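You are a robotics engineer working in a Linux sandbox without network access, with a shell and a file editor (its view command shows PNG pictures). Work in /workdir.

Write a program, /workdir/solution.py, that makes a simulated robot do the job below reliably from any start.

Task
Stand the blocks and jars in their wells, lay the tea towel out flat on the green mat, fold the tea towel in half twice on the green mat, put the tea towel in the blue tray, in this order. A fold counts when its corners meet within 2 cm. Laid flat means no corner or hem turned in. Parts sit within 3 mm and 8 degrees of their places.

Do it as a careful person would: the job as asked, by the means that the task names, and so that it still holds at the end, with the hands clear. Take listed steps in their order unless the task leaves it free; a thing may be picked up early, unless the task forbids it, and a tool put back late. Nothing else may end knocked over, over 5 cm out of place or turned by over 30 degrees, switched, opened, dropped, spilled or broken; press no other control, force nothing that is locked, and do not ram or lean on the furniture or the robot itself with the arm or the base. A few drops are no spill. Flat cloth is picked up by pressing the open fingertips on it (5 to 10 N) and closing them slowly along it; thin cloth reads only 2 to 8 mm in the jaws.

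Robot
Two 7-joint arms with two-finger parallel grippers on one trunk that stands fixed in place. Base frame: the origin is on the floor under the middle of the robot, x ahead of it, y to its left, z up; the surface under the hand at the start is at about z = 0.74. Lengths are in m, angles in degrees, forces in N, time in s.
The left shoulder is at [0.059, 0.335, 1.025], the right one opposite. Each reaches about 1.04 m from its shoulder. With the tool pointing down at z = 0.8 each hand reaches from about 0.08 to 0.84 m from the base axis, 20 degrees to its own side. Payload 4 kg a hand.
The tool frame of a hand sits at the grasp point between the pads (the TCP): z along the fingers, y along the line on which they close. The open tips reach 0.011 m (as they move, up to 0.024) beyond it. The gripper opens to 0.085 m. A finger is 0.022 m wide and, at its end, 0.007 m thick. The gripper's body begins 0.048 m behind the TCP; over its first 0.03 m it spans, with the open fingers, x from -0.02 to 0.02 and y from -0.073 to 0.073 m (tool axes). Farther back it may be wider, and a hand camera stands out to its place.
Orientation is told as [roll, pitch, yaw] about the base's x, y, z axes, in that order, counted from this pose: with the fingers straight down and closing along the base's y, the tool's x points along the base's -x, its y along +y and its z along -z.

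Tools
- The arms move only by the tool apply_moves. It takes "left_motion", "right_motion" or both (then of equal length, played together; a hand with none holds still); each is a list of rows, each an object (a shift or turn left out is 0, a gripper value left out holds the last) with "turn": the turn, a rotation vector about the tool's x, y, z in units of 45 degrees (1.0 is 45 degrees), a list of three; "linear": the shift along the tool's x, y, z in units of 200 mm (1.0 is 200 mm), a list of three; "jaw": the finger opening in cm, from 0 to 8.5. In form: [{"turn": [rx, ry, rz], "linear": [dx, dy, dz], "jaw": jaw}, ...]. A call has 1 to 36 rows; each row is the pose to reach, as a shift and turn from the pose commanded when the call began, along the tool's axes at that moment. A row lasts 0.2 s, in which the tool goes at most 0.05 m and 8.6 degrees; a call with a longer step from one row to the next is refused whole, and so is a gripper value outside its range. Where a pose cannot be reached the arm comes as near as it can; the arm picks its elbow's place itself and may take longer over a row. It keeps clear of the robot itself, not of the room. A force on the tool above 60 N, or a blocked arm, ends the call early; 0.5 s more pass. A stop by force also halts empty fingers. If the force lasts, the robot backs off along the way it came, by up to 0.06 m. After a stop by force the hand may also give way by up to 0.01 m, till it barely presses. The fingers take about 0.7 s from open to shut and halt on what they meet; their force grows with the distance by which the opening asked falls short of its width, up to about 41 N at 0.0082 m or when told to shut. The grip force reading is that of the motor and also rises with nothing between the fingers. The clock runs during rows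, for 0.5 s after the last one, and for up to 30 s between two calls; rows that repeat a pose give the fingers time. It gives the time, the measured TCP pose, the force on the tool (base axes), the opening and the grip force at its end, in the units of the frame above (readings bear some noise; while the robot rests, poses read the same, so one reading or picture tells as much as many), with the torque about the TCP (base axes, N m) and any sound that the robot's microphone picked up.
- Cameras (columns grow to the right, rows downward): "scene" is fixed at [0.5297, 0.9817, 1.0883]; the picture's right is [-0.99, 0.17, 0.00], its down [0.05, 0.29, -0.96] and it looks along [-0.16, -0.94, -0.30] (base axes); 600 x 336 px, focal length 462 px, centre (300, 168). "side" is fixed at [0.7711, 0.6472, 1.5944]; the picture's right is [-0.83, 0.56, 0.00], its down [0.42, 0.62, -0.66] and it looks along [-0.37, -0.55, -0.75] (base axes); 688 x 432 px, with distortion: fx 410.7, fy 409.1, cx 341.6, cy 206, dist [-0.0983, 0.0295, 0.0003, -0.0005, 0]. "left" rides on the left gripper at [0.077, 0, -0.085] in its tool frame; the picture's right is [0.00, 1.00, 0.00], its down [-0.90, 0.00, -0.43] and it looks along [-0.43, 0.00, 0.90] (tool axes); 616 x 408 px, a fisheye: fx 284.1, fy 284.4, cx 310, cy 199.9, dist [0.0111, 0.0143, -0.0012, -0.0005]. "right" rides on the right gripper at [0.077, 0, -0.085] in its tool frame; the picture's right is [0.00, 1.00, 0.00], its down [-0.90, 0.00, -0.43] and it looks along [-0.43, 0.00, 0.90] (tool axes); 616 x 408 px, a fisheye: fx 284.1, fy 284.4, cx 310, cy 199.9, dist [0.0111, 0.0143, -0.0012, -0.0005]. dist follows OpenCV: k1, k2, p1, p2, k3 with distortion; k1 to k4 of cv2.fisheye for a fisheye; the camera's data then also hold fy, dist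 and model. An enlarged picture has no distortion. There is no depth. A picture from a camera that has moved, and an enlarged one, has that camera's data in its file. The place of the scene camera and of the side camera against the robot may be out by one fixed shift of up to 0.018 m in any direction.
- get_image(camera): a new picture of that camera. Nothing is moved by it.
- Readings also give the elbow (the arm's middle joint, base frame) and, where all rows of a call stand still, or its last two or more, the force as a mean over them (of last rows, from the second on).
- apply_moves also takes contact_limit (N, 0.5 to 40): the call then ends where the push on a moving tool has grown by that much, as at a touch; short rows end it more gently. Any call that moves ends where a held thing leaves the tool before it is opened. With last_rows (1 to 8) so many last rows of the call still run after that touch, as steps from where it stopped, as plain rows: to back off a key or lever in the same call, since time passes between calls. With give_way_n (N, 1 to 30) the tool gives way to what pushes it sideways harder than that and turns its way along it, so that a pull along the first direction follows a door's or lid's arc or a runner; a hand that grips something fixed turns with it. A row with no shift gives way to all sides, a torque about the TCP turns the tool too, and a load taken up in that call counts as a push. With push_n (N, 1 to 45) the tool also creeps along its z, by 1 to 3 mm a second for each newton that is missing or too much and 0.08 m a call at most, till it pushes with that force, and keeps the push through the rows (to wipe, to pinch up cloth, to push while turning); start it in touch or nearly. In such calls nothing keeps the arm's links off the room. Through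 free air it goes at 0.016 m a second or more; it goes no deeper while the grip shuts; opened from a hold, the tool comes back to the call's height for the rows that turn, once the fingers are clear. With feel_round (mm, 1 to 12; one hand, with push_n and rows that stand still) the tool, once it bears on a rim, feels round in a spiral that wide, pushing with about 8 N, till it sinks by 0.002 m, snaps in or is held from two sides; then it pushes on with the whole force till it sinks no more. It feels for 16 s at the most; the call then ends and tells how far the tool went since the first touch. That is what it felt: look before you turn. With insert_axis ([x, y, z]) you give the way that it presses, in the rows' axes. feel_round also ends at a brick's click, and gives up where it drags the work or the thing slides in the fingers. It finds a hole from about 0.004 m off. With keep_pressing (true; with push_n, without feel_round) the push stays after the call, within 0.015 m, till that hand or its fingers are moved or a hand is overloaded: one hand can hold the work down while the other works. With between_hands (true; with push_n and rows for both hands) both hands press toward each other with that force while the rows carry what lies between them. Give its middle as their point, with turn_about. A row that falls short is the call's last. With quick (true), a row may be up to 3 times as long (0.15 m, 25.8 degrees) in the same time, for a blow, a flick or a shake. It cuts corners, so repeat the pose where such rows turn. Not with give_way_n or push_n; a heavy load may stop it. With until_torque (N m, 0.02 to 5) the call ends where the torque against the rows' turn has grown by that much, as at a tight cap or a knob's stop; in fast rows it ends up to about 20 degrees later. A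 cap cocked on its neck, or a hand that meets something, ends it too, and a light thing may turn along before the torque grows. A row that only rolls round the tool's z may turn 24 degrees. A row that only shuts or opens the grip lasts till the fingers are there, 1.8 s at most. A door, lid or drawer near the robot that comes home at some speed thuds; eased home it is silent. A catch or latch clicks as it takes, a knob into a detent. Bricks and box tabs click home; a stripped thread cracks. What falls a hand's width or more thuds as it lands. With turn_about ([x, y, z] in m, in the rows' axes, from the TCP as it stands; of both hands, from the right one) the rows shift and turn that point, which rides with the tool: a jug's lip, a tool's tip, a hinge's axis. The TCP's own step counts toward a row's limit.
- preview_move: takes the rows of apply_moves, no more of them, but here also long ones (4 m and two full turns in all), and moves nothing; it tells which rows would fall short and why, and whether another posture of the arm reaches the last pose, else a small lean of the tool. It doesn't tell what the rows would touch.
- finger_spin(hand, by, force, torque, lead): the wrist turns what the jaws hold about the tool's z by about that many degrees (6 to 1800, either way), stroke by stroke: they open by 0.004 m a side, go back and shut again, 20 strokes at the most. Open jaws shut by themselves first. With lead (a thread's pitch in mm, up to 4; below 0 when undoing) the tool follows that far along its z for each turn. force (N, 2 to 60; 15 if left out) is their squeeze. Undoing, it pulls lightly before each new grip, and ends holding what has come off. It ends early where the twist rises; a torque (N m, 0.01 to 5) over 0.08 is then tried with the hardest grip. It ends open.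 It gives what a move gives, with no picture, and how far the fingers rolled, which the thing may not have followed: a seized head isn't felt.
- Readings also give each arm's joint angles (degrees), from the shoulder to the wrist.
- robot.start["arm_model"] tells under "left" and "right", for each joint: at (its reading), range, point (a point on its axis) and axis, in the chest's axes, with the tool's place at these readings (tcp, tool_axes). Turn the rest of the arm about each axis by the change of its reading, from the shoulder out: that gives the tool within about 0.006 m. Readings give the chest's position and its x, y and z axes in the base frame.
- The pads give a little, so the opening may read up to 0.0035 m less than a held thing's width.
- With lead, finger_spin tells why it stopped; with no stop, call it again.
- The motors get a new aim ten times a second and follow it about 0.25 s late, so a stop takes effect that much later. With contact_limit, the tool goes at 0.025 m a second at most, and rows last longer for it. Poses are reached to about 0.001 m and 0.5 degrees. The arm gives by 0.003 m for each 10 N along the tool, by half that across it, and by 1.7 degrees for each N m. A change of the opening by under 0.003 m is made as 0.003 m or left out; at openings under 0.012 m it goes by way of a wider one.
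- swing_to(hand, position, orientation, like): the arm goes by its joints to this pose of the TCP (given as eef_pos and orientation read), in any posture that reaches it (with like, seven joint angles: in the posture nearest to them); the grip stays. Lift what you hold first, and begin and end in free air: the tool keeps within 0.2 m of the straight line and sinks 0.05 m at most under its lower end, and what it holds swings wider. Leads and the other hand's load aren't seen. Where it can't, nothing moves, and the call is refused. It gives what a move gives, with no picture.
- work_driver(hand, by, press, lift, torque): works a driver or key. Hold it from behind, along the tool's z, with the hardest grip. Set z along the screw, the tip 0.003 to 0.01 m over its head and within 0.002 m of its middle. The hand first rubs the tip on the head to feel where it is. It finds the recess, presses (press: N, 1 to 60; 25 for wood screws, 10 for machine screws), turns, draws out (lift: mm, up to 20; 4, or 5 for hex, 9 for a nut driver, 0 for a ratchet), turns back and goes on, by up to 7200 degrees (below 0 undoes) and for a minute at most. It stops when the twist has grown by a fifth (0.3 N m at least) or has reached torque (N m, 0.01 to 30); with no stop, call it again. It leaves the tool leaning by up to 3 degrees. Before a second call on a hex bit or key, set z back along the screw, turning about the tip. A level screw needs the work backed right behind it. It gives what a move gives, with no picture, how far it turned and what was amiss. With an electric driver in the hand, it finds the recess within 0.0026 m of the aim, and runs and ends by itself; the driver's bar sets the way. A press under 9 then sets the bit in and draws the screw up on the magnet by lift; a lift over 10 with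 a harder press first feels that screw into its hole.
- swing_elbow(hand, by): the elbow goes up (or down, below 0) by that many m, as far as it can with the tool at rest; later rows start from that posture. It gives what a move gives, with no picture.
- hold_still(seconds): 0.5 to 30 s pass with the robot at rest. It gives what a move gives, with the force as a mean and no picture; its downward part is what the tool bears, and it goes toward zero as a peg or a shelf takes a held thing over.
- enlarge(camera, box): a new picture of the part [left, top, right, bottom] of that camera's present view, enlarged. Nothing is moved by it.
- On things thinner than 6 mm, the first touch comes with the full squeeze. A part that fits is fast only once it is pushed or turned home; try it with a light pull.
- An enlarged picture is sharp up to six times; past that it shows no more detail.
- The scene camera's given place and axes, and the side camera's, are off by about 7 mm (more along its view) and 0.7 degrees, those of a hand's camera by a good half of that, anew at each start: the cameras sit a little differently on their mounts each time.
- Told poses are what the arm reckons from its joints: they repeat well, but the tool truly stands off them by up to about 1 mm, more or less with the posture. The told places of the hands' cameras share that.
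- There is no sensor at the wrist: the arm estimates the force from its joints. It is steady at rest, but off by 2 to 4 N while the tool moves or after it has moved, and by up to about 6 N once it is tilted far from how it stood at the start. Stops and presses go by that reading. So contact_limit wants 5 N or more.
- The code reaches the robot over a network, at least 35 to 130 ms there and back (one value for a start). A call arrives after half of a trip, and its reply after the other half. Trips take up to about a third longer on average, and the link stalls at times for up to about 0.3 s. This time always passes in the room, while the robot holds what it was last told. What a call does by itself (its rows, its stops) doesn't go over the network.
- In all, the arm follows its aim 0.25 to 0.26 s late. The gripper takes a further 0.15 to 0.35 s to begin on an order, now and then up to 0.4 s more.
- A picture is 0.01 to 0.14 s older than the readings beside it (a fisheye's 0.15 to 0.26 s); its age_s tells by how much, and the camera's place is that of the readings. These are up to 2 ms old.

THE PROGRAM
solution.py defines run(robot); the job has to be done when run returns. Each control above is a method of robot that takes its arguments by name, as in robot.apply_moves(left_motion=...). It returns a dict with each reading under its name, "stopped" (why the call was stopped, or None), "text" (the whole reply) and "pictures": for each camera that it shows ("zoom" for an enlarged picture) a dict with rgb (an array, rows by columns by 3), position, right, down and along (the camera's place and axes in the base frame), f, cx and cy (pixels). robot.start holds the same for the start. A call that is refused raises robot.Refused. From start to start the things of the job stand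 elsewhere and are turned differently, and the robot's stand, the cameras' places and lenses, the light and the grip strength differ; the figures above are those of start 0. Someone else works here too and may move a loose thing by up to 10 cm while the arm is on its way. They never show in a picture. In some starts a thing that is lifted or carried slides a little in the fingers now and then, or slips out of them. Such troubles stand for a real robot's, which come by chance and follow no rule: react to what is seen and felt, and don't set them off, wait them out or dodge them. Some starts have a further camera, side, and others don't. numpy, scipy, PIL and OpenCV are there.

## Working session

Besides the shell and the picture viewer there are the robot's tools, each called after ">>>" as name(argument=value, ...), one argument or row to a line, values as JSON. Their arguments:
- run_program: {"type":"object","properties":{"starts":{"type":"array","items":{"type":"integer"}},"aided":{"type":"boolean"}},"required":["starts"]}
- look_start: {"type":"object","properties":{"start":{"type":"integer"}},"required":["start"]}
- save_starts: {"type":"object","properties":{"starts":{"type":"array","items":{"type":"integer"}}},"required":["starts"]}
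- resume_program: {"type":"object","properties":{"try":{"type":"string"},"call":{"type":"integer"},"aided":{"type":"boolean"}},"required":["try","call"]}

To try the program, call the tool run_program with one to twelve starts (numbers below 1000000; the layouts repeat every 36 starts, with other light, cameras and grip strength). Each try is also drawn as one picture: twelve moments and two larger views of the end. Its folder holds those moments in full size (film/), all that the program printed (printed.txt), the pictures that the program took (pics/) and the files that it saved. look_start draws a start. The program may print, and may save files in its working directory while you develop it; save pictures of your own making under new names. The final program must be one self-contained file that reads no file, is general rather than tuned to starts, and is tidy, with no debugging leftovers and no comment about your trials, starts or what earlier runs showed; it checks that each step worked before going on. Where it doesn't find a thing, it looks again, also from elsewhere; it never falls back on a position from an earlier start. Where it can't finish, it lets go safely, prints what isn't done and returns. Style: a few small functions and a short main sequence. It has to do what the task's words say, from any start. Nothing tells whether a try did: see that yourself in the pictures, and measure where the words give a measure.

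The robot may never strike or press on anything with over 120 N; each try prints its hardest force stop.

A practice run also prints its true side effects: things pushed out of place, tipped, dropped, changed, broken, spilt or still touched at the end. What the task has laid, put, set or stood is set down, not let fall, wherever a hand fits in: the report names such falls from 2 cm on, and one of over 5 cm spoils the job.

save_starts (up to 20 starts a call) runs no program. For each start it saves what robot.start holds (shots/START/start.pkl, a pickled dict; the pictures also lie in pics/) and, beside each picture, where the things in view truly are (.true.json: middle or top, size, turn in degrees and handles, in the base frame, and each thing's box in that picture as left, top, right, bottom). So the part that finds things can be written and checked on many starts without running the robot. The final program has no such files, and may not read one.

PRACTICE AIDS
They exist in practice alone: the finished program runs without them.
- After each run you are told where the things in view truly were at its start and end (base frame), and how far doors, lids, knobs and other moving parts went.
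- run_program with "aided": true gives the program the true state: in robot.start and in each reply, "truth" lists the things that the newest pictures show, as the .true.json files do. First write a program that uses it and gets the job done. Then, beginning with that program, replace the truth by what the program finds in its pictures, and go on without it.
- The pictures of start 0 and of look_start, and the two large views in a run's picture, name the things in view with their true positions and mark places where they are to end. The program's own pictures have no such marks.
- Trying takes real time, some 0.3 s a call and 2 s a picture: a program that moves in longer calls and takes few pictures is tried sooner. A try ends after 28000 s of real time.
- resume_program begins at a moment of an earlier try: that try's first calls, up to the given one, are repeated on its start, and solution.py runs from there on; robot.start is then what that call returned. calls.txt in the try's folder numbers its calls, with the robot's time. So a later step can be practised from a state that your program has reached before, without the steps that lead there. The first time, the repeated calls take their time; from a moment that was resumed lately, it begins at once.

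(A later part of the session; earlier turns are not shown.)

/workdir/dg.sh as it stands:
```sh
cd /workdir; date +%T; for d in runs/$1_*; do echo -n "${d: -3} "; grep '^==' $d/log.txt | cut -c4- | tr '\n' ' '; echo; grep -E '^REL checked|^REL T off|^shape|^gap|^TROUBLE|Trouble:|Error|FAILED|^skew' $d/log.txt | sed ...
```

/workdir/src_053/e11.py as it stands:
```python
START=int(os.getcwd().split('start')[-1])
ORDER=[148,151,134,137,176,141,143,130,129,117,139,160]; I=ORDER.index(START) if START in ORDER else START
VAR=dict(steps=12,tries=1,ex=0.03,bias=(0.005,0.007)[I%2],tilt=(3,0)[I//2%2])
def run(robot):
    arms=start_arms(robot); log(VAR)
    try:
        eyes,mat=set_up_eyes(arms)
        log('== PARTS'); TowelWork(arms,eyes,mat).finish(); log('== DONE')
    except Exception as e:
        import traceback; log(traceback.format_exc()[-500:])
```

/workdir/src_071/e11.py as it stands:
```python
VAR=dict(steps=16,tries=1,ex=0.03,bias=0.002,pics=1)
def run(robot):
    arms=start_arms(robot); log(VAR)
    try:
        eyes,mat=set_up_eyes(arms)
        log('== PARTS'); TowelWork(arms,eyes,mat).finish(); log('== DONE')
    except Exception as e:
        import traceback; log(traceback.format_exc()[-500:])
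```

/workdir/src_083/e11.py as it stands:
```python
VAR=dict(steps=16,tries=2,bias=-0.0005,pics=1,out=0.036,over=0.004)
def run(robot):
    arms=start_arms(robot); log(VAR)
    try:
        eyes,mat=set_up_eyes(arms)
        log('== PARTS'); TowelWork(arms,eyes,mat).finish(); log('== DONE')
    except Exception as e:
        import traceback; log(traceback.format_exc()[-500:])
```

>>> run_program(
  starts=[218,245,247,229,237,238,242,231,224,226,236,230],
  aided=true,
)

```text
start 218: the program ran to its end; ended at 584 s after 283 calls; force stops 0; side effects: none; picture: runs/083_start218/film.png
truly, at the start (base frame, m): round printing block middle [0.525, 0.304, 0.769], turned 104.0 degrees; square printing block middle [0.399, 0.502, 0.766], turned -121.0 degrees; oblong printing block middle [0.523, 0.395, 0.769], turned -82.0 degrees; three-sided printing block middle [0.452, 0.338, 0.769], turned 39.0 degrees; six-sided printing block middle [0.492, 0.505, 0.765], turned -72.0 degrees; ink jar middle [0.546, 0.44, 0.77], turned -177.0 degrees; ink jar middle [0.415, 0.395, 0.77], turned -90.0 degrees; tea towel middle [0.536, 0.034, 0.762], its own corners [[0.577, -0.088, 0.741], [0.58, 0.077, 0.741], [0.445, 0.108, 0.741], [0.5, -0.067, 0.741]], 23% lying open; green mat top [0.553, 0.02, 0.74], turned -90.0 degrees; linen tray top [0.486, -0.36, 0.744], turned -94.0 degrees; printing set board middle [0.563, 0.395, 0.748], turned -90.0 degrees; printing block holder middle [0.648, 0.395, 0.758], turned -90.0 degrees
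truly, at the end (base frame, m): round printing block middle [0.525, 0.304, 0.769], turned 104.0 degrees; square printing block middle [0.399, 0.502, 0.766], turned -121.0 degrees; oblong printing block middle [0.523, 0.395, 0.769], turned -82.0 degrees; three-sided printing block middle [0.452, 0.338, 0.769], turned 39.0 degrees; six-sided printing block middle [0.492, 0.505, 0.765], turned -72.0 degrees; ink jar middle [0.546, 0.44, 0.77], turned -177.0 degrees; ink jar middle [0.415, 0.395, 0.77], turned -90.0 degrees; tea towel middle [0.548, 0.028, 0.742], its own corners [[0.621, -0.189, 0.743], [0.654, 0.244, 0.766], [0.399, 0.259, 0.741], [0.396, -0.195, 0.741]], 88% lying open; green mat top [0.553, 0.02, 0.74], turned -90.0 degrees; linen tray top [0.487, -0.365, 0.744], turned -93.0 degrees; blue tray middle [0.487, -0.365, 0.755], turned -93.0 degrees; printing set board middle [0.563, 0.395, 0.748], turned -90.0 degrees; printing block holder middle [0.648, 0.395, 0.758], turned -90.0 degrees

start 245: the program ran to its end; ended at 355 s after 175 calls; force stops 0; side effects: none; picture: runs/083_start245/film.png
truly, at the start (base frame, m): round printing block middle [0.518, 0.435, 0.769], turned -90.0 degrees; square printing block middle [0.376, 0.544, 0.765], turned -20.0 degrees; oblong printing block middle [0.513, 0.543, 0.769], turned 30.0 degrees; three-sided printing block middle [0.425, 0.404, 0.769], turned -152.0 degrees; six-sided printing block middle [0.459, 0.547, 0.769], turned 63.0 degrees; ink jar middle [0.43, 0.626, 0.752], turned -1.0 degrees; ink jar middle [0.415, 0.495, 0.77], turned -90.0 degrees; tea towel middle [0.61, 0.122, 0.761], its own corners [[0.632, -0.011, 0.741], [0.678, 0.135, 0.741], [0.537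, 0.196, 0.741], [0.602, 0.039, 0.784]], 25% lying open; green mat top [0.553, 0.12, 0.74], turned -90.0 degrees; linen tray top [0.479, -0.332, 0.744], turned -90.0 degrees; printing set board middle [0.563, 0.495, 0.748], turned -90.0 degrees; printing block holder middle [0.648, 0.495, 0.758], turned -90.0 degrees
truly, at the end (base frame, m): round printing block middle [0.518, 0.435, 0.769], turned -90.0 degrees; square printing block middle [0.376, 0.544, 0.765], turned -20.0 degrees; oblong printing block middle [0.513, 0.543, 0.769], turned 30.0 degrees; three-sided printing block middle [0.425, 0.404, 0.769], turned -152.0 degrees; six-sided printing block middle [0.459, 0.547, 0.769], turned 63.0 degrees; ink jar middle [0.43, 0.626, 0.752], turned -1.0 degrees; ink jar middle [0.415, 0.495, 0.77], turned -90.0 degrees; tea towel middle [0.489, -0.342, 0.749], its own corners [[0.42, -0.235, 0.751], [0.407, -0.236, 0.748], [0.41, -0.235, 0.746], [0.418, -0.235, 0.745]], 26% lying open; green mat top [0.553, 0.12, 0.74], turned -90.0 degrees; linen tray top [0.479, -0.332, 0.744], turned -90.0 degrees; printing set board middle [0.563, 0.495, 0.748], turned -90.0 degrees; printing block holder middle [0.648, 0.495, 0.758], turned -90.0 degrees; blue tray middle [0.479, -0.332, 0.755], turned -90.0 degrees

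start 247: the program ran to its end; ended at 643 s after 313 calls; force stops 0; side effects: none; picture: runs/083_start247/film.png
truly, at the start (base frame, m): round printing block middle [0.479, 0.284, 0.764], turned -117.0 degrees; square printing block middle [0.408, 0.48, 0.769], turned 104.0 degrees; oblong printing block middle [0.34, 0.288, 0.766], turned 0.0 degrees; three-sided printing block middle [0.359, 0.418, 0.769], turned 88.0 degrees; six-sided printing block middle [0.462, 0.35, 0.769], turned -180.0 degrees; ink jar middle [0.497, 0.488, 0.77], turned -93.0 degrees; ink jar middle [0.484, 0.445, 0.77], turned -108.0 degrees; tea towel middle [0.475, 0.08, 0.759], its own corners [[0.497, -0.048, 0.741], [0.532, 0.113, 0.741], [0.402, 0.175, 0.741], [0.437, 0.01, 0.742]], 26% lying open; green mat top [0.503, 0.02, 0.74], turned -90.0 degrees; linen tray top [0.433, -0.408, 0.744], turned -87.0 degrees; printing set board middle [0.513, 0.395, 0.748], turned -90.0 degrees; printing block holder middle [0.598, 0.395, 0.758], turned -90.0 degrees
truly, at the end (base frame, m): round printing block middle [0.479, 0.285, 0.764], turned -117.0 degrees; square printing block middle [0.408, 0.48, 0.769], turned 104.0 degrees; oblong printing block middle [0.34, 0.288, 0.766], turned 0.0 degrees; three-sided printing block middle [0.359, 0.418, 0.769], turned 88.0 degrees; six-sided printing block middle [0.462, 0.35, 0.769], turned -180.0 degrees; ink jar middle [0.497, 0.488, 0.77], turned -93.0 degrees; ink jar middle [0.484, 0.445, 0.77], turned -108.0 degrees; tea towel middle [0.443, -0.416, 0.749], its own corners [[0.363, -0.316, 0.757], [0.357, -0.313, 0.757], [0.358, -0.316, 0.749], [0.362, -0.313, 0.748]], 26% lying open; green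 mat top [0.503, 0.02, 0.74], turned -90.0 degrees; linen tray top [0.433, -0.408, 0.744], turned -87.0 degrees; printing set board middle [0.513, 0.395, 0.748], turned -90.0 degrees; blue tray middle [0.433, -0.408, 0.755], turned -87.0 degrees; printing block holder middle [0.598, 0.395, 0.758], turned -90.0 degrees

start 229: the program ran to its end; ended at 455 s after 230 calls; force stops 0; side effects: none; picture: runs/083_start229/film.png
truly, at the start (base frame, m): round printing block middle [0.468, 0.435, 0.769], turned -90.0 degrees; square printing block middle [0.378, 0.557, 0.769], turned -70.0 degrees; oblong printing block middle [0.473, 0.495, 0.769], turned -82.0 degrees; three-sided printing block middle [0.358, 0.422, 0.769], turned 108.0 degrees; six-sided printing block middle [0.45, 0.583, 0.769], turned 59.0 degrees; ink jar middle [0.418, 0.495, 0.77], turned -90.0 degrees; ink jar middle [0.365, 0.495, 0.77], turned -90.0 degrees; tea towel middle [0.472, 0.168, 0.759], its own corners [[0.498, 0.027, 0.741], [0.531, 0.187, 0.741], [0.402, 0.264, 0.741], [0.405, 0.152, 0.741]], 26% lying open; green mat top [0.503, 0.12, 0.74], turned -90.0 degrees; linen tray top [0.436, -0.293, 0.744], turned -87.0 degrees; printing set board middle [0.513, 0.495, 0.748], turned -90.0 degrees; printing block holder middle [0.598, 0.495, 0.758], turned -90.0 degrees
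truly, at the end (base frame, m): round printing block middle [0.468, 0.435, 0.769], turned -90.0 degrees; square printing block middle [0.378, 0.557, 0.769], turned -70.0 degrees; oblong printing block middle [0.473, 0.495, 0.769], turned -82.0 degrees; three-sided printing block middle [0.358, 0.422, 0.769], turned 108.0 degrees; six-sided printing block middle [0.45, 0.583, 0.769], turned 59.0 degrees; ink jar middle [0.418, 0.495, 0.77], turned -90.0 degrees; ink jar middle [0.365, 0.495, 0.77], turned -90.0 degrees; tea towel middle [0.445, -0.298, 0.748], its own corners [[0.371, -0.192, 0.757], [0.363, -0.194, 0.756], [0.366, -0.198, 0.748], [0.366, -0.193, 0.745]], 26% lying open; green mat top [0.503, 0.12, 0.74], turned -90.0 degrees; linen tray top [0.436, -0.293, 0.744], turned -87.0 degrees; printing set board middle [0.513, 0.495, 0.748], turned -90.0 degrees; printing block holder middle [0.598, 0.495, 0.758], turned -90.0 degrees; blue tray middle [0.436, -0.293, 0.755], turned -87.0 degrees

start 237: the program ran to its end; ended at 692 s after 317 calls; force stops 1, the hardest at 60 N; side effects: none; picture: runs/083_start237/film.png
truly, at the start (base frame, m): round printing block middle [0.568, 0.485, 0.769], turned -90.0 degrees; square printing block middle [0.512, 0.585, 0.769], turned 87.0 degrees; oblong printing block middle [0.573, 0.545, 0.769], turned -82.0 degrees; three-sided printing block middle [0.461, 0.44, 0.767], turned -54.0 degrees; six-sided printing block middle [0.575, 0.593, 0.769], turned 27.0 degrees; ink jar middle [0.495, 0.662, 0.752], turned -2.0 degrees; ink jar middle [0.45, 0.551, 0.77], turned 56.0 degrees; tea towel middle [0.679, 0.187, 0.76], its own corners [[0.734, 0.057, 0.741], [0.743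, 0.191, 0.742], [0.584, 0.252, 0.741], [0.664, 0.104, 0.785]], 23% lying open; green mat top [0.603, 0.17, 0.74], turned -90.0 degrees; linen tray top [0.533, -0.201, 0.744], turned -90.0 degrees; blue tray middle [0.533, -0.201, 0.755], turned -90.0 degrees; printing set board middle [0.613, 0.545, 0.748], turned -90.0 degrees; printing block holder middle [0.698, 0.545, 0.758], turned -90.0 degrees
truly, at the end (base frame, m): round printing block middle [0.568, 0.488, 0.769], turned -90.0 degrees; square printing block middle [0.513, 0.588, 0.769], turned 86.0 degrees; oblong printing block middle [0.574, 0.547, 0.769], turned -82.0 degrees; three-sided printing block middle [0.458, 0.475, 0.769], turned -41.0 degrees; six-sided printing block middle [0.576, 0.595, 0.769], turned 27.0 degrees; ink jar middle [0.495, 0.664, 0.752], turned 0.0 degrees; ink jar middle [0.451, 0.554, 0.77], turned 56.0 degrees; tea towel middle [0.528, 0.175, 0.748], its own corners [[0.451, -0.064, 0.741], [0.489, 0.209, 0.742], [0.459, 0.425, 0.741], [0.686, 0.083, 0.763]], 45% lying open; green mat top [0.603, 0.17, 0.74], turned -90.0 degrees; linen tray top [0.529, -0.211, 0.744], turned -87.0 degrees; printing set board middle [0.614, 0.547, 0.748], turned -90.0 degrees; blue tray middle [0.529, -0.211, 0.755], turned -87.0 degrees; printing block holder middle [0.699, 0.546, 0.758], turned -90.0 degrees; purple t-shirt middle [0.61, -0.73, 0.762], its own corners (two of the hem, then the upper outer ends) [[0.56, -0.753, 0.743], [0.614, -0.724, 0.742], [0.643, -0.792, 0.741], [0.566, -0.615, 0.741]], the middle of its top edge [0.655, -0.695, 0.742], 22% lying open
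Trying again: the left hand has no cloth.

start 238: the program ran to its end; ended at 451 s after 215 calls; force stops 0; side effects: none; picture: runs/083_start238/film.png
truly, at the start (base frame, m): round printing block middle [0.568, 0.335, 0.769], turned -90.0 degrees; square printing block middle [0.516, 0.38, 0.769], turned -60.0 degrees; oblong printing block middle [0.573, 0.395, 0.769], turned -82.0 degrees; three-sided printing block middle [0.449, 0.316, 0.769], turned 36.0 degrees; six-sided printing block middle [0.584, 0.504, 0.765], turned -136.0 degrees; ink jar middle [0.572, 0.436, 0.77], turned 118.0 degrees; ink jar middle [0.465, 0.395, 0.77], turned -90.0 degrees; tea towel middle [0.67, 0.123, 0.76], its own corners [[0.652, -0.009, 0.741], [0.728, 0.104, 0.742], [0.623, 0.228, 0.741], [0.599, 0.097, 0.741]], 24% lying open; green mat top [0.603, 0.02, 0.74], turned -90.0 degrees; linen tray top [0.535, -0.434, 0.744], turned -86.0 degrees; printing set board middle [0.613, 0.395, 0.748], turned -90.0 degrees; printing block holder middle [0.698, 0.395, 0.758], turned -90.0 degrees
truly, at the end (base frame, m): round printing block middle [0.568, 0.335, 0.769], turned -90.0 degrees; square printing block middle [0.516, 0.38, 0.769], turned -60.0 degrees; oblong printing block middle [0.573, 0.395, 0.769], turned -82.0 degrees; three-sided printing block middle [0.449, 0.316, 0.769], turned 36.0 degrees; six-sided printing block middle [0.584, 0.504, 0.765], turned -136.0 degrees; ink jar middle [0.572, 0.436, 0.77], turned 118.0 degrees; ink jar middle [0.465, 0.395, 0.77], turned -90.0 degrees; tea towel middle [0.513, -0.012, 0.745], its own corners [[0.457, 0.099, 0.747], [0.443, 0.102, 0.76], [0.45, 0.105, 0.746], [0.441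, 0.093, 0.741]], 27% lying open; green mat top [0.603, 0.02, 0.74], turned -90.0 degrees; linen tray top [0.535, -0.434, 0.744], turned -86.0 degrees; blue tray middle [0.535, -0.434, 0.755], turned -86.0 degrees; printing set board middle [0.613, 0.395, 0.748], turned -90.0 degrees; printing block holder middle [0.698, 0.395, 0.758], turned -90.0 degrees

start 242: the program ran to its end; ended at 456 s after 217 calls; force stops 0; side effects: none; picture: runs/083_start242/film.png
truly, at the start (base frame, m): round printing block middle [0.524, 0.454, 0.769], turned -62.0 degrees; square printing block middle [0.396, 0.605, 0.769], turned -177.0 degrees; oblong printing block middle [0.381, 0.454, 0.767], turned -59.0 degrees; three-sided printing block middle [0.457, 0.456, 0.769], turned -119.0 degrees; six-sided printing block middle [0.513, 0.607, 0.769], turned -78.0 degrees; ink jar middle [0.468, 0.545, 0.77], turned -90.0 degrees; ink jar middle [0.352, 0.519, 0.752], turned 86.0 degrees; tea towel middle [0.62, 0.198, 0.761], its own corners [[0.67, 0.061, 0.741], [0.679, 0.222, 0.741], [0.539, 0.269, 0.741], [0.627, 0.149, 0.796]], 23% lying open; green mat top [0.553, 0.17, 0.74], turned -90.0 degrees; linen tray top [0.484, -0.229, 0.744], turned -86.0 degrees; printing set board middle [0.563, 0.545, 0.748], turned -90.0 degrees; printing block holder middle [0.648, 0.545, 0.758], turned -90.0 degrees; blue tray middle [0.484, -0.229, 0.755], turned -86.0 degrees
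truly, at the end (base frame, m): round printing block middle [0.524, 0.454, 0.769], turned -62.0 degrees; square printing block middle [0.396, 0.605, 0.769], turned -177.0 degrees; oblong printing block middle [0.381, 0.454, 0.767], turned -59.0 degrees; three-sided printing block middle [0.457, 0.456, 0.769], turned -119.0 degrees; six-sided printing block middle [0.513, 0.607, 0.769], turned -78.0 degrees; ink jar middle [0.468, 0.545, 0.77], turned -90.0 degrees; ink jar middle [0.352, 0.519, 0.752], turned 86.0 degrees; tea towel middle [0.507, -0.23, 0.749], its own corners [[0.433, -0.134, 0.758], [0.431, -0.128, 0.759], [0.433, -0.129, 0.745], [0.452, -0.101, 0.746]], 26% lying open; green mat top [0.553, 0.17, 0.74], turned -90.0 degrees; linen tray top [0.484, -0.229, 0.744], turned -86.0 degrees; printing set board middle [0.563, 0.545, 0.748], turned -90.0 degrees; blue tray middle [0.484, -0.229, 0.755], turned -86.0 degrees; printing block holder middle [0.648, 0.545, 0.758], turned -90.0 degrees; purple t-shirt middle [0.56, -0.73, 0.762], its own corners (two of the hem, then the upper outer ends) [[0.51, -0.753, 0.743], [0.564, -0.724, 0.742], [0.593, -0.792, 0.741], [0.516, -0.615, 0.741]], the middle of its top edge [0.605, -0.695, 0.742], 22% lying open
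Trying again: the arm did not arrive (stopped in row 12 (right hand): the held thing left the tool; the commanded pose is now the measured one).

start 231: the program ran to its end; ended at 271 s after 120 calls; force stops 0; side effects: none; picture: runs/083_start231/film.png
truly, at the start (base frame, m): round printing block middle [0.5, 0.284, 0.764], turned 21.0 degrees; square printing block middle [0.416, 0.444, 0.769], turned -115.0 degrees; oblong printing block middle [0.515, 0.35, 0.769], turned -172.0 degrees; three-sided printing block middle [0.432, 0.341, 0.769], turned -40.0 degrees; six-sided printing block middle [0.513, 0.457, 0.769], turned -78.0 degrees; ink jar middle [0.468, 0.395, 0.77], turned -90.0 degrees; ink jar middle [0.415, 0.395, 0.77], turned -90.0 degrees; tea towel middle [0.596, 0.033, 0.759], its own corners [[0.633, -0.105, 0.741], [0.656, 0.031, 0.742], [0.518, 0.104, 0.741], [0.507, 0.021, 0.741]], 23% lying open; green mat top [0.553, 0.02, 0.74], turned -90.0 degrees; linen tray top [0.482, -0.386, 0.744], turned -92.0 degrees; printing set board middle [0.563, 0.395, 0.748], turned -90.0 degrees; printing block holder middle [0.648, 0.395, 0.758], turned -90.0 degrees; blue tray middle [0.482, -0.386, 0.755], turned -92.0 degrees
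truly, at the end (base frame, m): round printing block middle [0.5, 0.284, 0.764], turned 21.0 degrees; square printing block middle [0.416, 0.444, 0.769], turned -115.0 degrees; oblong printing block middle [0.515, 0.35, 0.769], turned -172.0 degrees; three-sided printing block middle [0.432, 0.341, 0.769], turned -40.0 degrees; six-sided printing block middle [0.513, 0.457, 0.769], turned -78.0 degrees; ink jar middle [0.468, 0.395, 0.77], turned -90.0 degrees; ink jar middle [0.415, 0.395, 0.77], turned -90.0 degrees; tea towel middle [0.537, -0.018, 0.742], its own corners [[0.704, 0.093, 0.744], [0.682, 0.097, 0.746], [0.368, 0.077, 0.746], [0.388, 0.091, 0.741]], 52% lying open; green mat top [0.553, 0.02, 0.74], turned -90.0 degrees; linen tray top [0.482, -0.386, 0.744], turned -92.0 degrees; blue tray middle [0.482, -0.386, 0.755], turned -92.0 degrees; printing set board middle [0.563, 0.395, 0.748], turned -90.0 degrees; printing block holder middle [0.648, 0.395, 0.758], turned -90.0 degrees

start 224: the program ran to its end; ended at 688 s after 341 calls; force stops 0; side effects: none; picture: runs/083_start224/film.png
truly, at the start (base frame, m): round printing block middle [0.453, 0.511, 0.769], turned -115.0 degrees; square printing block middle [0.397, 0.52, 0.769], turned 70.0 degrees; oblong printing block middle [0.523, 0.445, 0.769], turned -82.0 degrees; three-sided printing block middle [0.399, 0.347, 0.769], turned -153.0 degrees; six-sided printing block middle [0.513, 0.507, 0.769], turned -78.0 degrees; ink jar middle [0.542, 0.379, 0.77], turned -79.0 degrees; ink jar middle [0.415, 0.445, 0.77], turned -90.0 degrees; tea towel middle [0.536, 0.095, 0.758], its own corners [[0.587, -0.026, 0.741], [0.594, 0.127, 0.741], [0.444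, 0.149, 0.741], [0.473, -0.019, 0.741]], 25% lying open; green mat top [0.553, 0.07, 0.74], turned -90.0 degrees; linen tray top [0.498, -0.365, 0.744], turned -92.0 degrees; printing set board middle [0.563, 0.445, 0.748], turned -90.0 degrees; printing block holder middle [0.648, 0.445, 0.758], turned -90.0 degrees
truly, at the end (base frame, m): round printing block middle [0.453, 0.511, 0.769], turned -115.0 degrees; square printing block middle [0.397, 0.52, 0.769], turned 70.0 degrees; oblong printing block middle [0.523, 0.445, 0.769], turned -82.0 degrees; three-sided printing block middle [0.399, 0.347, 0.769], turned -153.0 degrees; six-sided printing block middle [0.513, 0.507, 0.769], turned -78.0 degrees; ink jar middle [0.542, 0.379, 0.77], turned -79.0 degrees; ink jar middle [0.415, 0.445, 0.77], turned -90.0 degrees; tea towel middle [0.505, -0.359, 0.748], its own corners [[0.429, -0.262, 0.755], [0.429, -0.246, 0.755], [0.428, -0.247, 0.747], [0.44, -0.243, 0.745]], 26% lying open; green mat top [0.553, 0.07, 0.74], turned -90.0 degrees; linen tray top [0.498, -0.365, 0.744], turned -92.0 degrees; printing set board middle [0.563, 0.445, 0.748], turned -90.0 degrees; blue tray middle [0.498, -0.365, 0.755], turned -92.0 degrees; printing block holder middle [0.648, 0.445, 0.758], turned -90.0 degrees

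start 226: the program ran to its end; ended at 376 s after 190 calls; force stops 0; side effects: none; picture: runs/083_start226/film.png
truly, at the start (base frame, m): round printing block middle [0.496, 0.375, 0.769], turned -91.0 degrees; square printing block middle [0.391, 0.532, 0.769], turned -111.0 degrees; oblong printing block middle [0.523, 0.445, 0.769], turned -82.0 degrees; three-sided printing block middle [0.44, 0.389, 0.769], turned 54.0 degrees; six-sided printing block middle [0.482, 0.554, 0.765], turned -87.0 degrees; ink jar middle [0.545, 0.507, 0.77], turned 98.0 degrees; ink jar middle [0.395, 0.442, 0.77], turned -15.0 degrees; tea towel middle [0.529, 0.127, 0.761], its own corners [[0.584, -0.001, 0.741], [0.591, 0.135, 0.742], [0.438, 0.196, 0.741], [0.463, 0.069, 0.741]], 25% lying open; green mat top [0.553, 0.07, 0.74], turned -90.0 degrees; linen tray top [0.491, -0.356, 0.744], turned -94.0 degrees; printing set board middle [0.563, 0.445, 0.748], turned -90.0 degrees; blue tray middle [0.491, -0.356, 0.755], turned -94.0 degrees; printing block holder middle [0.648, 0.445, 0.758], turned -90.0 degrees
truly, at the end (base frame, m): round printing block middle [0.496, 0.375, 0.769], turned -91.0 degrees; square printing block middle [0.391, 0.532, 0.769], turned -111.0 degrees; oblong printing block middle [0.523, 0.445, 0.769], turned -82.0 degrees; three-sided printing block middle [0.44, 0.389, 0.769], turned 54.0 degrees; six-sided printing block middle [0.482, 0.554, 0.765], turned -87.0 degrees; ink jar middle [0.545, 0.507, 0.77], turned 98.0 degrees; ink jar middle [0.395, 0.442, 0.77], turned -15.0 degrees; tea towel middle [0.466, -0.009, 0.744], its own corners [[0.403, 0.086, 0.746], [0.382, 0.099, 0.748], [0.383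, 0.097, 0.743], [0.395, 0.098, 0.741]], 27% lying open; green mat top [0.553, 0.07, 0.74], turned -90.0 degrees; linen tray top [0.491, -0.356, 0.744], turned -94.0 degrees; blue tray middle [0.491, -0.356, 0.755], turned -94.0 degrees; printing set board middle [0.563, 0.445, 0.748], turned -90.0 degrees; printing block holder middle [0.648, 0.445, 0.758], turned -90.0 degrees

start 236: the program ran to its end; ended at 648 s after 295 calls; force stops 1, the hardest at 60 N; side effects: none; picture: runs/083_start236/film.png
truly, at the start (base frame, m): round printing block middle [0.486, 0.458, 0.769], turned -57.0 degrees; square printing block middle [0.432, 0.592, 0.769], turned 25.0 degrees; oblong printing block middle [0.523, 0.545, 0.769], turned -82.0 degrees; three-sided printing block middle [0.397, 0.46, 0.769], turned 138.0 degrees; six-sided printing block middle [0.53, 0.629, 0.769], turned 46.0 degrees; ink jar middle [0.468, 0.545, 0.77], turned -90.0 degrees; ink jar middle [0.415, 0.545, 0.77], turned -90.0 degrees; tea towel middle [0.491, 0.238, 0.759], its own corners [[0.515, 0.113, 0.741], [0.545, 0.267, 0.741], [0.414, 0.316, 0.741], [0.433, 0.179, 0.741]], 27% lying open; green mat top [0.553, 0.17, 0.74], turned -90.0 degrees; linen tray top [0.477, -0.268, 0.744], turned -88.0 degrees; printing set board middle [0.563, 0.545, 0.748], turned -90.0 degrees; printing block holder middle [0.648, 0.545, 0.758], turned -90.0 degrees
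truly, at the end (base frame, m): round printing block middle [0.486, 0.458, 0.769], turned -57.0 degrees; square printing block middle [0.432, 0.592, 0.769], turned 25.0 degrees; oblong printing block middle [0.523, 0.545, 0.769], turned -82.0 degrees; three-sided printing block middle [0.397, 0.46, 0.769], turned 138.0 degrees; six-sided printing block middle [0.53, 0.629, 0.769], turned 46.0 degrees; ink jar middle [0.468, 0.545, 0.77], turned -90.0 degrees; ink jar middle [0.415, 0.545, 0.77], turned -90.0 degrees; tea towel middle [0.533, 0.171, 0.752], its own corners [[0.611, 0.16, 0.741], [0.593, 0.151, 0.741], [0.472, 0.372, 0.747], [0.459, -0.01, 0.741]], 41% lying open; green mat top [0.553, 0.17, 0.74], turned -90.0 degrees; linen tray top [0.477, -0.268, 0.744], turned -88.0 degrees; blue tray middle [0.477, -0.268, 0.755], turned -88.0 degrees; printing block holder middle [0.648, 0.545, 0.758], turned -90.0 degrees; printing set board middle [0.563, 0.545, 0.748], turned -90.0 degrees; purple t-shirt middle [0.56, -0.73, 0.762], its own corners (two of the hem, then the upper outer ends) [[0.509, -0.753, 0.743], [0.564, -0.724, 0.742], [0.592, -0.792, 0.741], [0.516, -0.615, 0.741]], the middle of its top edge [0.605, -0.695, 0.742], 22% lying open
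Trying again: the arm did not arrive (stopped in row 4 (right hand): the held thing left the tool; the commanded pose is now the measured one).

start 230: the program ran to its end; ended at 630 s after 301 calls; force stops 0; side effects: none; picture: runs/083_start230/film.png
truly, at the start (base frame, m): round printing block middle [0.423, 0.314, 0.769], turned 28.0 degrees; square printing block middle [0.328, 0.481, 0.766], turned 59.0 degrees; oblong printing block middle [0.473, 0.395, 0.769], turned -82.0 degrees; three-sided printing block middle [0.352, 0.309, 0.769], turned -16.0 degrees; six-sided printing block middle [0.44, 0.486, 0.769], turned -167.0 degrees; ink jar middle [0.418, 0.395, 0.77], turned -90.0 degrees; ink jar middle [0.364, 0.355, 0.77], turned -179.0 degrees; tea towel middle [0.572, 0.043, 0.761], its own corners [[0.609, -0.079, 0.741], [0.633, 0.046, 0.742], [0.479, 0.11, 0.741], [0.534, -0.009, 0.745]], 21% lying open; green mat top [0.503, 0.02, 0.74], turned -90.0 degrees; linen tray top [0.431, -0.384, 0.744], turned -88.0 degrees; printing set board middle [0.513, 0.395, 0.748], turned -90.0 degrees; printing block holder middle [0.598, 0.395, 0.758], turned -90.0 degrees; blue tray middle [0.431, -0.384, 0.755], turned -88.0 degrees
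truly, at the end (base frame, m): round printing block middle [0.423, 0.314, 0.769], turned 28.0 degrees; square printing block middle [0.328, 0.481, 0.766], turned 59.0 degrees; oblong printing block middle [0.473, 0.395, 0.769], turned -82.0 degrees; three-sided printing block middle [0.352, 0.309, 0.769], turned -16.0 degrees; six-sided printing block middle [0.44, 0.486, 0.769], turned -167.0 degrees; ink jar middle [0.418, 0.395, 0.77], turned -90.0 degrees; ink jar middle [0.364, 0.355, 0.77], turned -179.0 degrees; tea towel middle [0.509, 0.019, 0.741], its own corners [[0.666, 0.186, 0.748], [0.664, -0.203, 0.749], [0.35, -0.204, 0.741], [0.369, 0.197, 0.743]], 93% lying open; green mat top [0.503, 0.02, 0.74], turned -90.0 degrees; linen tray top [0.431, -0.384, 0.744], turned -88.0 degrees; blue tray middle [0.431, -0.384, 0.755], turned -88.0 degrees; printing set board middle [0.513, 0.395, 0.748], turned -90.0 degrees; printing block holder middle [0.598, 0.395, 0.758], turned -90.0 degrees
Trying again: the arm did not arrive (stopped in row 3 (right hand): the held thing left the tool; the commanded pose is now the measured one).
```

```bash
cd /workdir && bash dg.sh 083 2>&1 | cut -c1-260 | head -150
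```

```text
07:44:17
218 PARTS pull pull lay wipe slide slide slide lay lay slide slide turn wipe slide 
   TROUBLE the towel does not lie flat
   <run_path>.Trouble: the towel does not lie flat
224 PARTS pull lay wipe slide slide wipe slide slide lay wipe slide lay lay None FLAT FOLD1 FOLD2 DONE 
   checked [[164 -4 1] [152 1 0] [-161 2 2] [-154 1 0]] at [542 97] spread 325 shape [5 11] [2 2 8 4] 1 skew -0.2
   checked [[4 2 10] [-2 4 10] [-5 -2 2] [2 -3 0]] at [369 93] spread 13 shape [10.9 7] [4 6 10 7] 1 gap [4.9 6.9]
   T off [[-2 -12 14] [-2 4 14] [-4 2 6] [8 6 4]] at [432 -250] spread 24 shape [5.2 4.1] [4 6 7 3] 1 gap [17.7 2.1]
 [1.0, 1.0]  [0.0, -2.0] 
226 PARTS pull slide None FLAT FOLD1 
   checked [[164 -3 0] [153 4 4] [-164 0 2] [-154 0 0]] at [544 94] spread 328 shape [3.5 16.3] [5 2 17 9] 1
   checked [[161 -11 2] [150 9 1] [-160 0 2] [-150 1 0]] at [544 92] spread 321 shape [6.4 9.3] [6 3 16 12] 1 skew -0.1
   checked [[12 -9 5] [-9 4 7] [-8 2 2] [4 3 0]] at [391 95] spread 25 shape [18.1 5.6] [4 5 14 11] 1 gap [8.4 22.1]
   TROUBLE the corners of a fold do not meet
   <run_path>.Trouble: the corners of a fold do not meet
229 PARTS pull lay slide None FLAT FOLD1 FOLD2 DONE 
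   checked [[158 2 0] [158 2 3] [-156 -2 9] [-160 -1 0]] at [492 108] spread 318 shape [8.7 11] [10 1 3 4] 1
   checked [[155 -1 0] [156 4 2] [-154 -2 9] [-158 -2 0]] at [490 105] spread 314 shape [10 5] [1 11 3 9] 1 skew -359.2
   checked [[5 1 12] [-2 3 12] [0 -2 3] [-3 -3 0]] at [332 107] spread 15 shape [10.5 9] [3 3 8 6] 1 gap [4.4 10.8]
   T off [[4 2 16] [-4 0 15] [0 -4 7] [0 1 4]] at [366 -194] spread 13 shape [13.3 3.4] [2 10 13 3] 1 gap [3 9.7]
 [0.0, 0.0]  [0.0, 0.0] 
230 PARTS pull lay mishap pull slide lay wipe slide lay lay wipe slide slide slide 
   TROUBLE the arm did not arrive (stopped in row 3 (right hand): the held thing left the tool; the commanded pose is now t
   TROUBLE the towel does not lie flat
   <run_path>.Trouble: the towel does not lie flat
231 PARTS pull slide None FLAT 
   checked [[168 4 3] [146 8 5] [-168 -12 5] [-148 2 0]] at [536 90] spread 336 shape [3.9 24.1] [16 16 9 5] 1
   TROUBLE the corners of a fold do not meet
   <run_path>.Trouble: the corners of a fold do not meet
236 PARTS mishap pull pull slide slide turn lay wipe slide lay lay None FLAT 
   TROUBLE the arm did not arrive (stopped in row 4 (right hand): the held thing left the tool; the commanded pose is now t
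   TROUBLE the arm did not arrive (stopped in row 4 (right hand): the held thing left the tool; the commanded pose is now t
   <run_path>.Trouble: the arm did not arrive (stopped in row 4 (right hand): the held thing left the tool; the commanded p
237 PARTS pull lay slide slide wipe slide wipe slide lay lay lay pull mishap pull 
   TROUBLE the left hand has no cloth
   TROUBLE the towel does not lie flat
   <run_path>.Trouble: the towel does not lie flat
238 PARTS pull lay lay slide None FLAT FOLD1 
   checked [[162 -6 0] [156 2 3] [-161 2 5] [-156 0 0]] at [595 96] spread 323 shape [4.8 13] [1 3 7 4] 1
   checked [[157 -5 2] [155 0 3] [-156 5 8] [-157 -1 0]] at [600 93] spread 314 shape [5.7 10] [1 5 8 6] 1 skew -0.2
   checked [[9 -1 6] [-5 2 19] [2 5 5] [-7 -7 0]] at [448 100] spread 21 shape [13.7 11.4] [9 12 9 5] 1 gap [8.5 19.7]
   TROUBLE the corners of a fold do not meet
   <run_path>.Trouble: the corners of a fold do not meet
242 PARTS mishap pull lay slide None FLAT FOLD1 FOLD2 
   TROUBLE the arm did not arrive (stopped in row 12 (right hand): the held thing left the tool; the commanded pose is now 
   checked [[159 -11 0] [156 0 0] [-160 6 2] [-155 6 0]] at [549 168] spread 319 shape [7.9 11] [2 9 7 5] 1 skew 0.1
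   checked [[2 -6 13] [-2 3 16] [-2 1 1] [2 1 0]] at [392 175] spread 17 shape [12.2 9.5] [12 10 5 5] 1 gap [5.7 9.9]
   T off [[-4 -11 17] [-6 -5 18] [-4 -6 4] [15 22 5]] at [437 -123] spread 40
   TROUBLE the towel does not lie folded in the tray
   <run_path>.Trouble: the towel does not lie folded in the tray
 [0.0, -0.0]  [1.0, -0.0] 
245 PARTS pull slide None FLAT FOLD1 FOLD2 DONE 
   checked [[163 -10 1] [155 -2 3] [-163 8 0] [-155 4 0]] at [555 90] spread 326 shape [7.5 15.2] [1 7 9 5] 1 skew -0.2
   checked [[7 -2 6] [-8 1 3] [-4 2 1] [4 -1 0]] at [395 96] spread 16 shape [12.8 6.8] [5 10 6 6] 1 gap [5 12.5]
   T off [[6 0 10] [-7 -1 7] [-4 0 5] [4 0 4]] at [414 -235] spread 13 shape [12.3 1.2] [8 16 2 6] 1 gap [1.7 10.9]
 [2.0, 1.0]  [1.0, -0.0] 
247 PARTS pull lay wipe slide lay lay turn lay slide slide None FLAT FOLD1 FOLD2 DONE 
   checked [[160 0 0] [156 2 3] [-160 0 7] [-156 -2 5]] at [492 96] spread 321 shape [8 13.9] [2 5 4 5] 1 skew -359.7
   checked [[4 1 14] [-2 4 14] [-2 -2 3] [0 -4 1]] at [322 96] spread 16 shape [13.9 9.6] [2 6 13 8] 1 gap [6.8 9.6]
   T off [[3 -2 16] [-3 2 16] [-2 -2 8] [2 2 7]] at [360 -314] spread 10 shape [13.9 4.7] [5 12 13 5] 1 gap [3.9 8.5]
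 [1.0, 0.0]  [0.0, 0.0] 
```

```bash
cd /workdir && wc -c src/*.py && cat src/main.py && cat src/e11.py
```

```text
 10745 src/core.py
  7161 src/dev.py
  6063 src/dev0.py
   721 src/e1.py
   595 src/e10.py
   327 src/e11.py
  2093 src/e12.py
  2582 src/e13.py
   616 src/e14.py
  2724 src/e15.py
   313 src/e16.py
  1388 src/e17.py
  1771 src/e2.py
  2554 src/e3.py
   432 src/e4.py
   783 src/e5.py
   474 src/e6.py
   834 src/e7.py
  2033 src/e8.py
   592 src/e9.py
   760 src/main.py
  2013 src/off.py
 14853 src/parts.py
 18376 src/seeing.py
 40907 src/towel.py
 12025 src/vision.py
  1518 src/x.py
  8366 src/xlib.py
143619 total


# ---------------------------------------------------------------- the job

def run(robot):
    arms, to_do = Arms(robot), {"the blocks and jars": "not begun", "the tea towel": "not begun"}
    try:
        eyes, mat = set_up_eyes(arms)
        for job, do in zip(list(to_do), (lambda: PartsWork(arms, eyes[HAND], mat).fill_wells(), lambda: TowelWork(arms, eyes, mat).finish())):
            try:
                do()
                del to_do[job]
            except Trouble as trouble:
                to_do[job] = trouble
        for hand in HANDS:
            park(arms, hand)
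    except Trouble as trouble:
        print(f"Stopped: {trouble}.")
    print("\n".join(f"Not done: {job} ({reason})." for job, reason in to_do.items()) or "The job is done.")
VAR=dict(steps=14,tries=1,bias=0.0005,pics=1,out=0.036,over=0.004)
def run(robot):
    arms=start_arms(robot); log(VAR)
    try:
        eyes,mat=set_up_eyes(arms)
        log('== PARTS'); TowelWork(arms,eyes,mat).finish(); log('== DONE')
    except Exception as e:
        import traceback; log(traceback.format_exc()[-500:])
```

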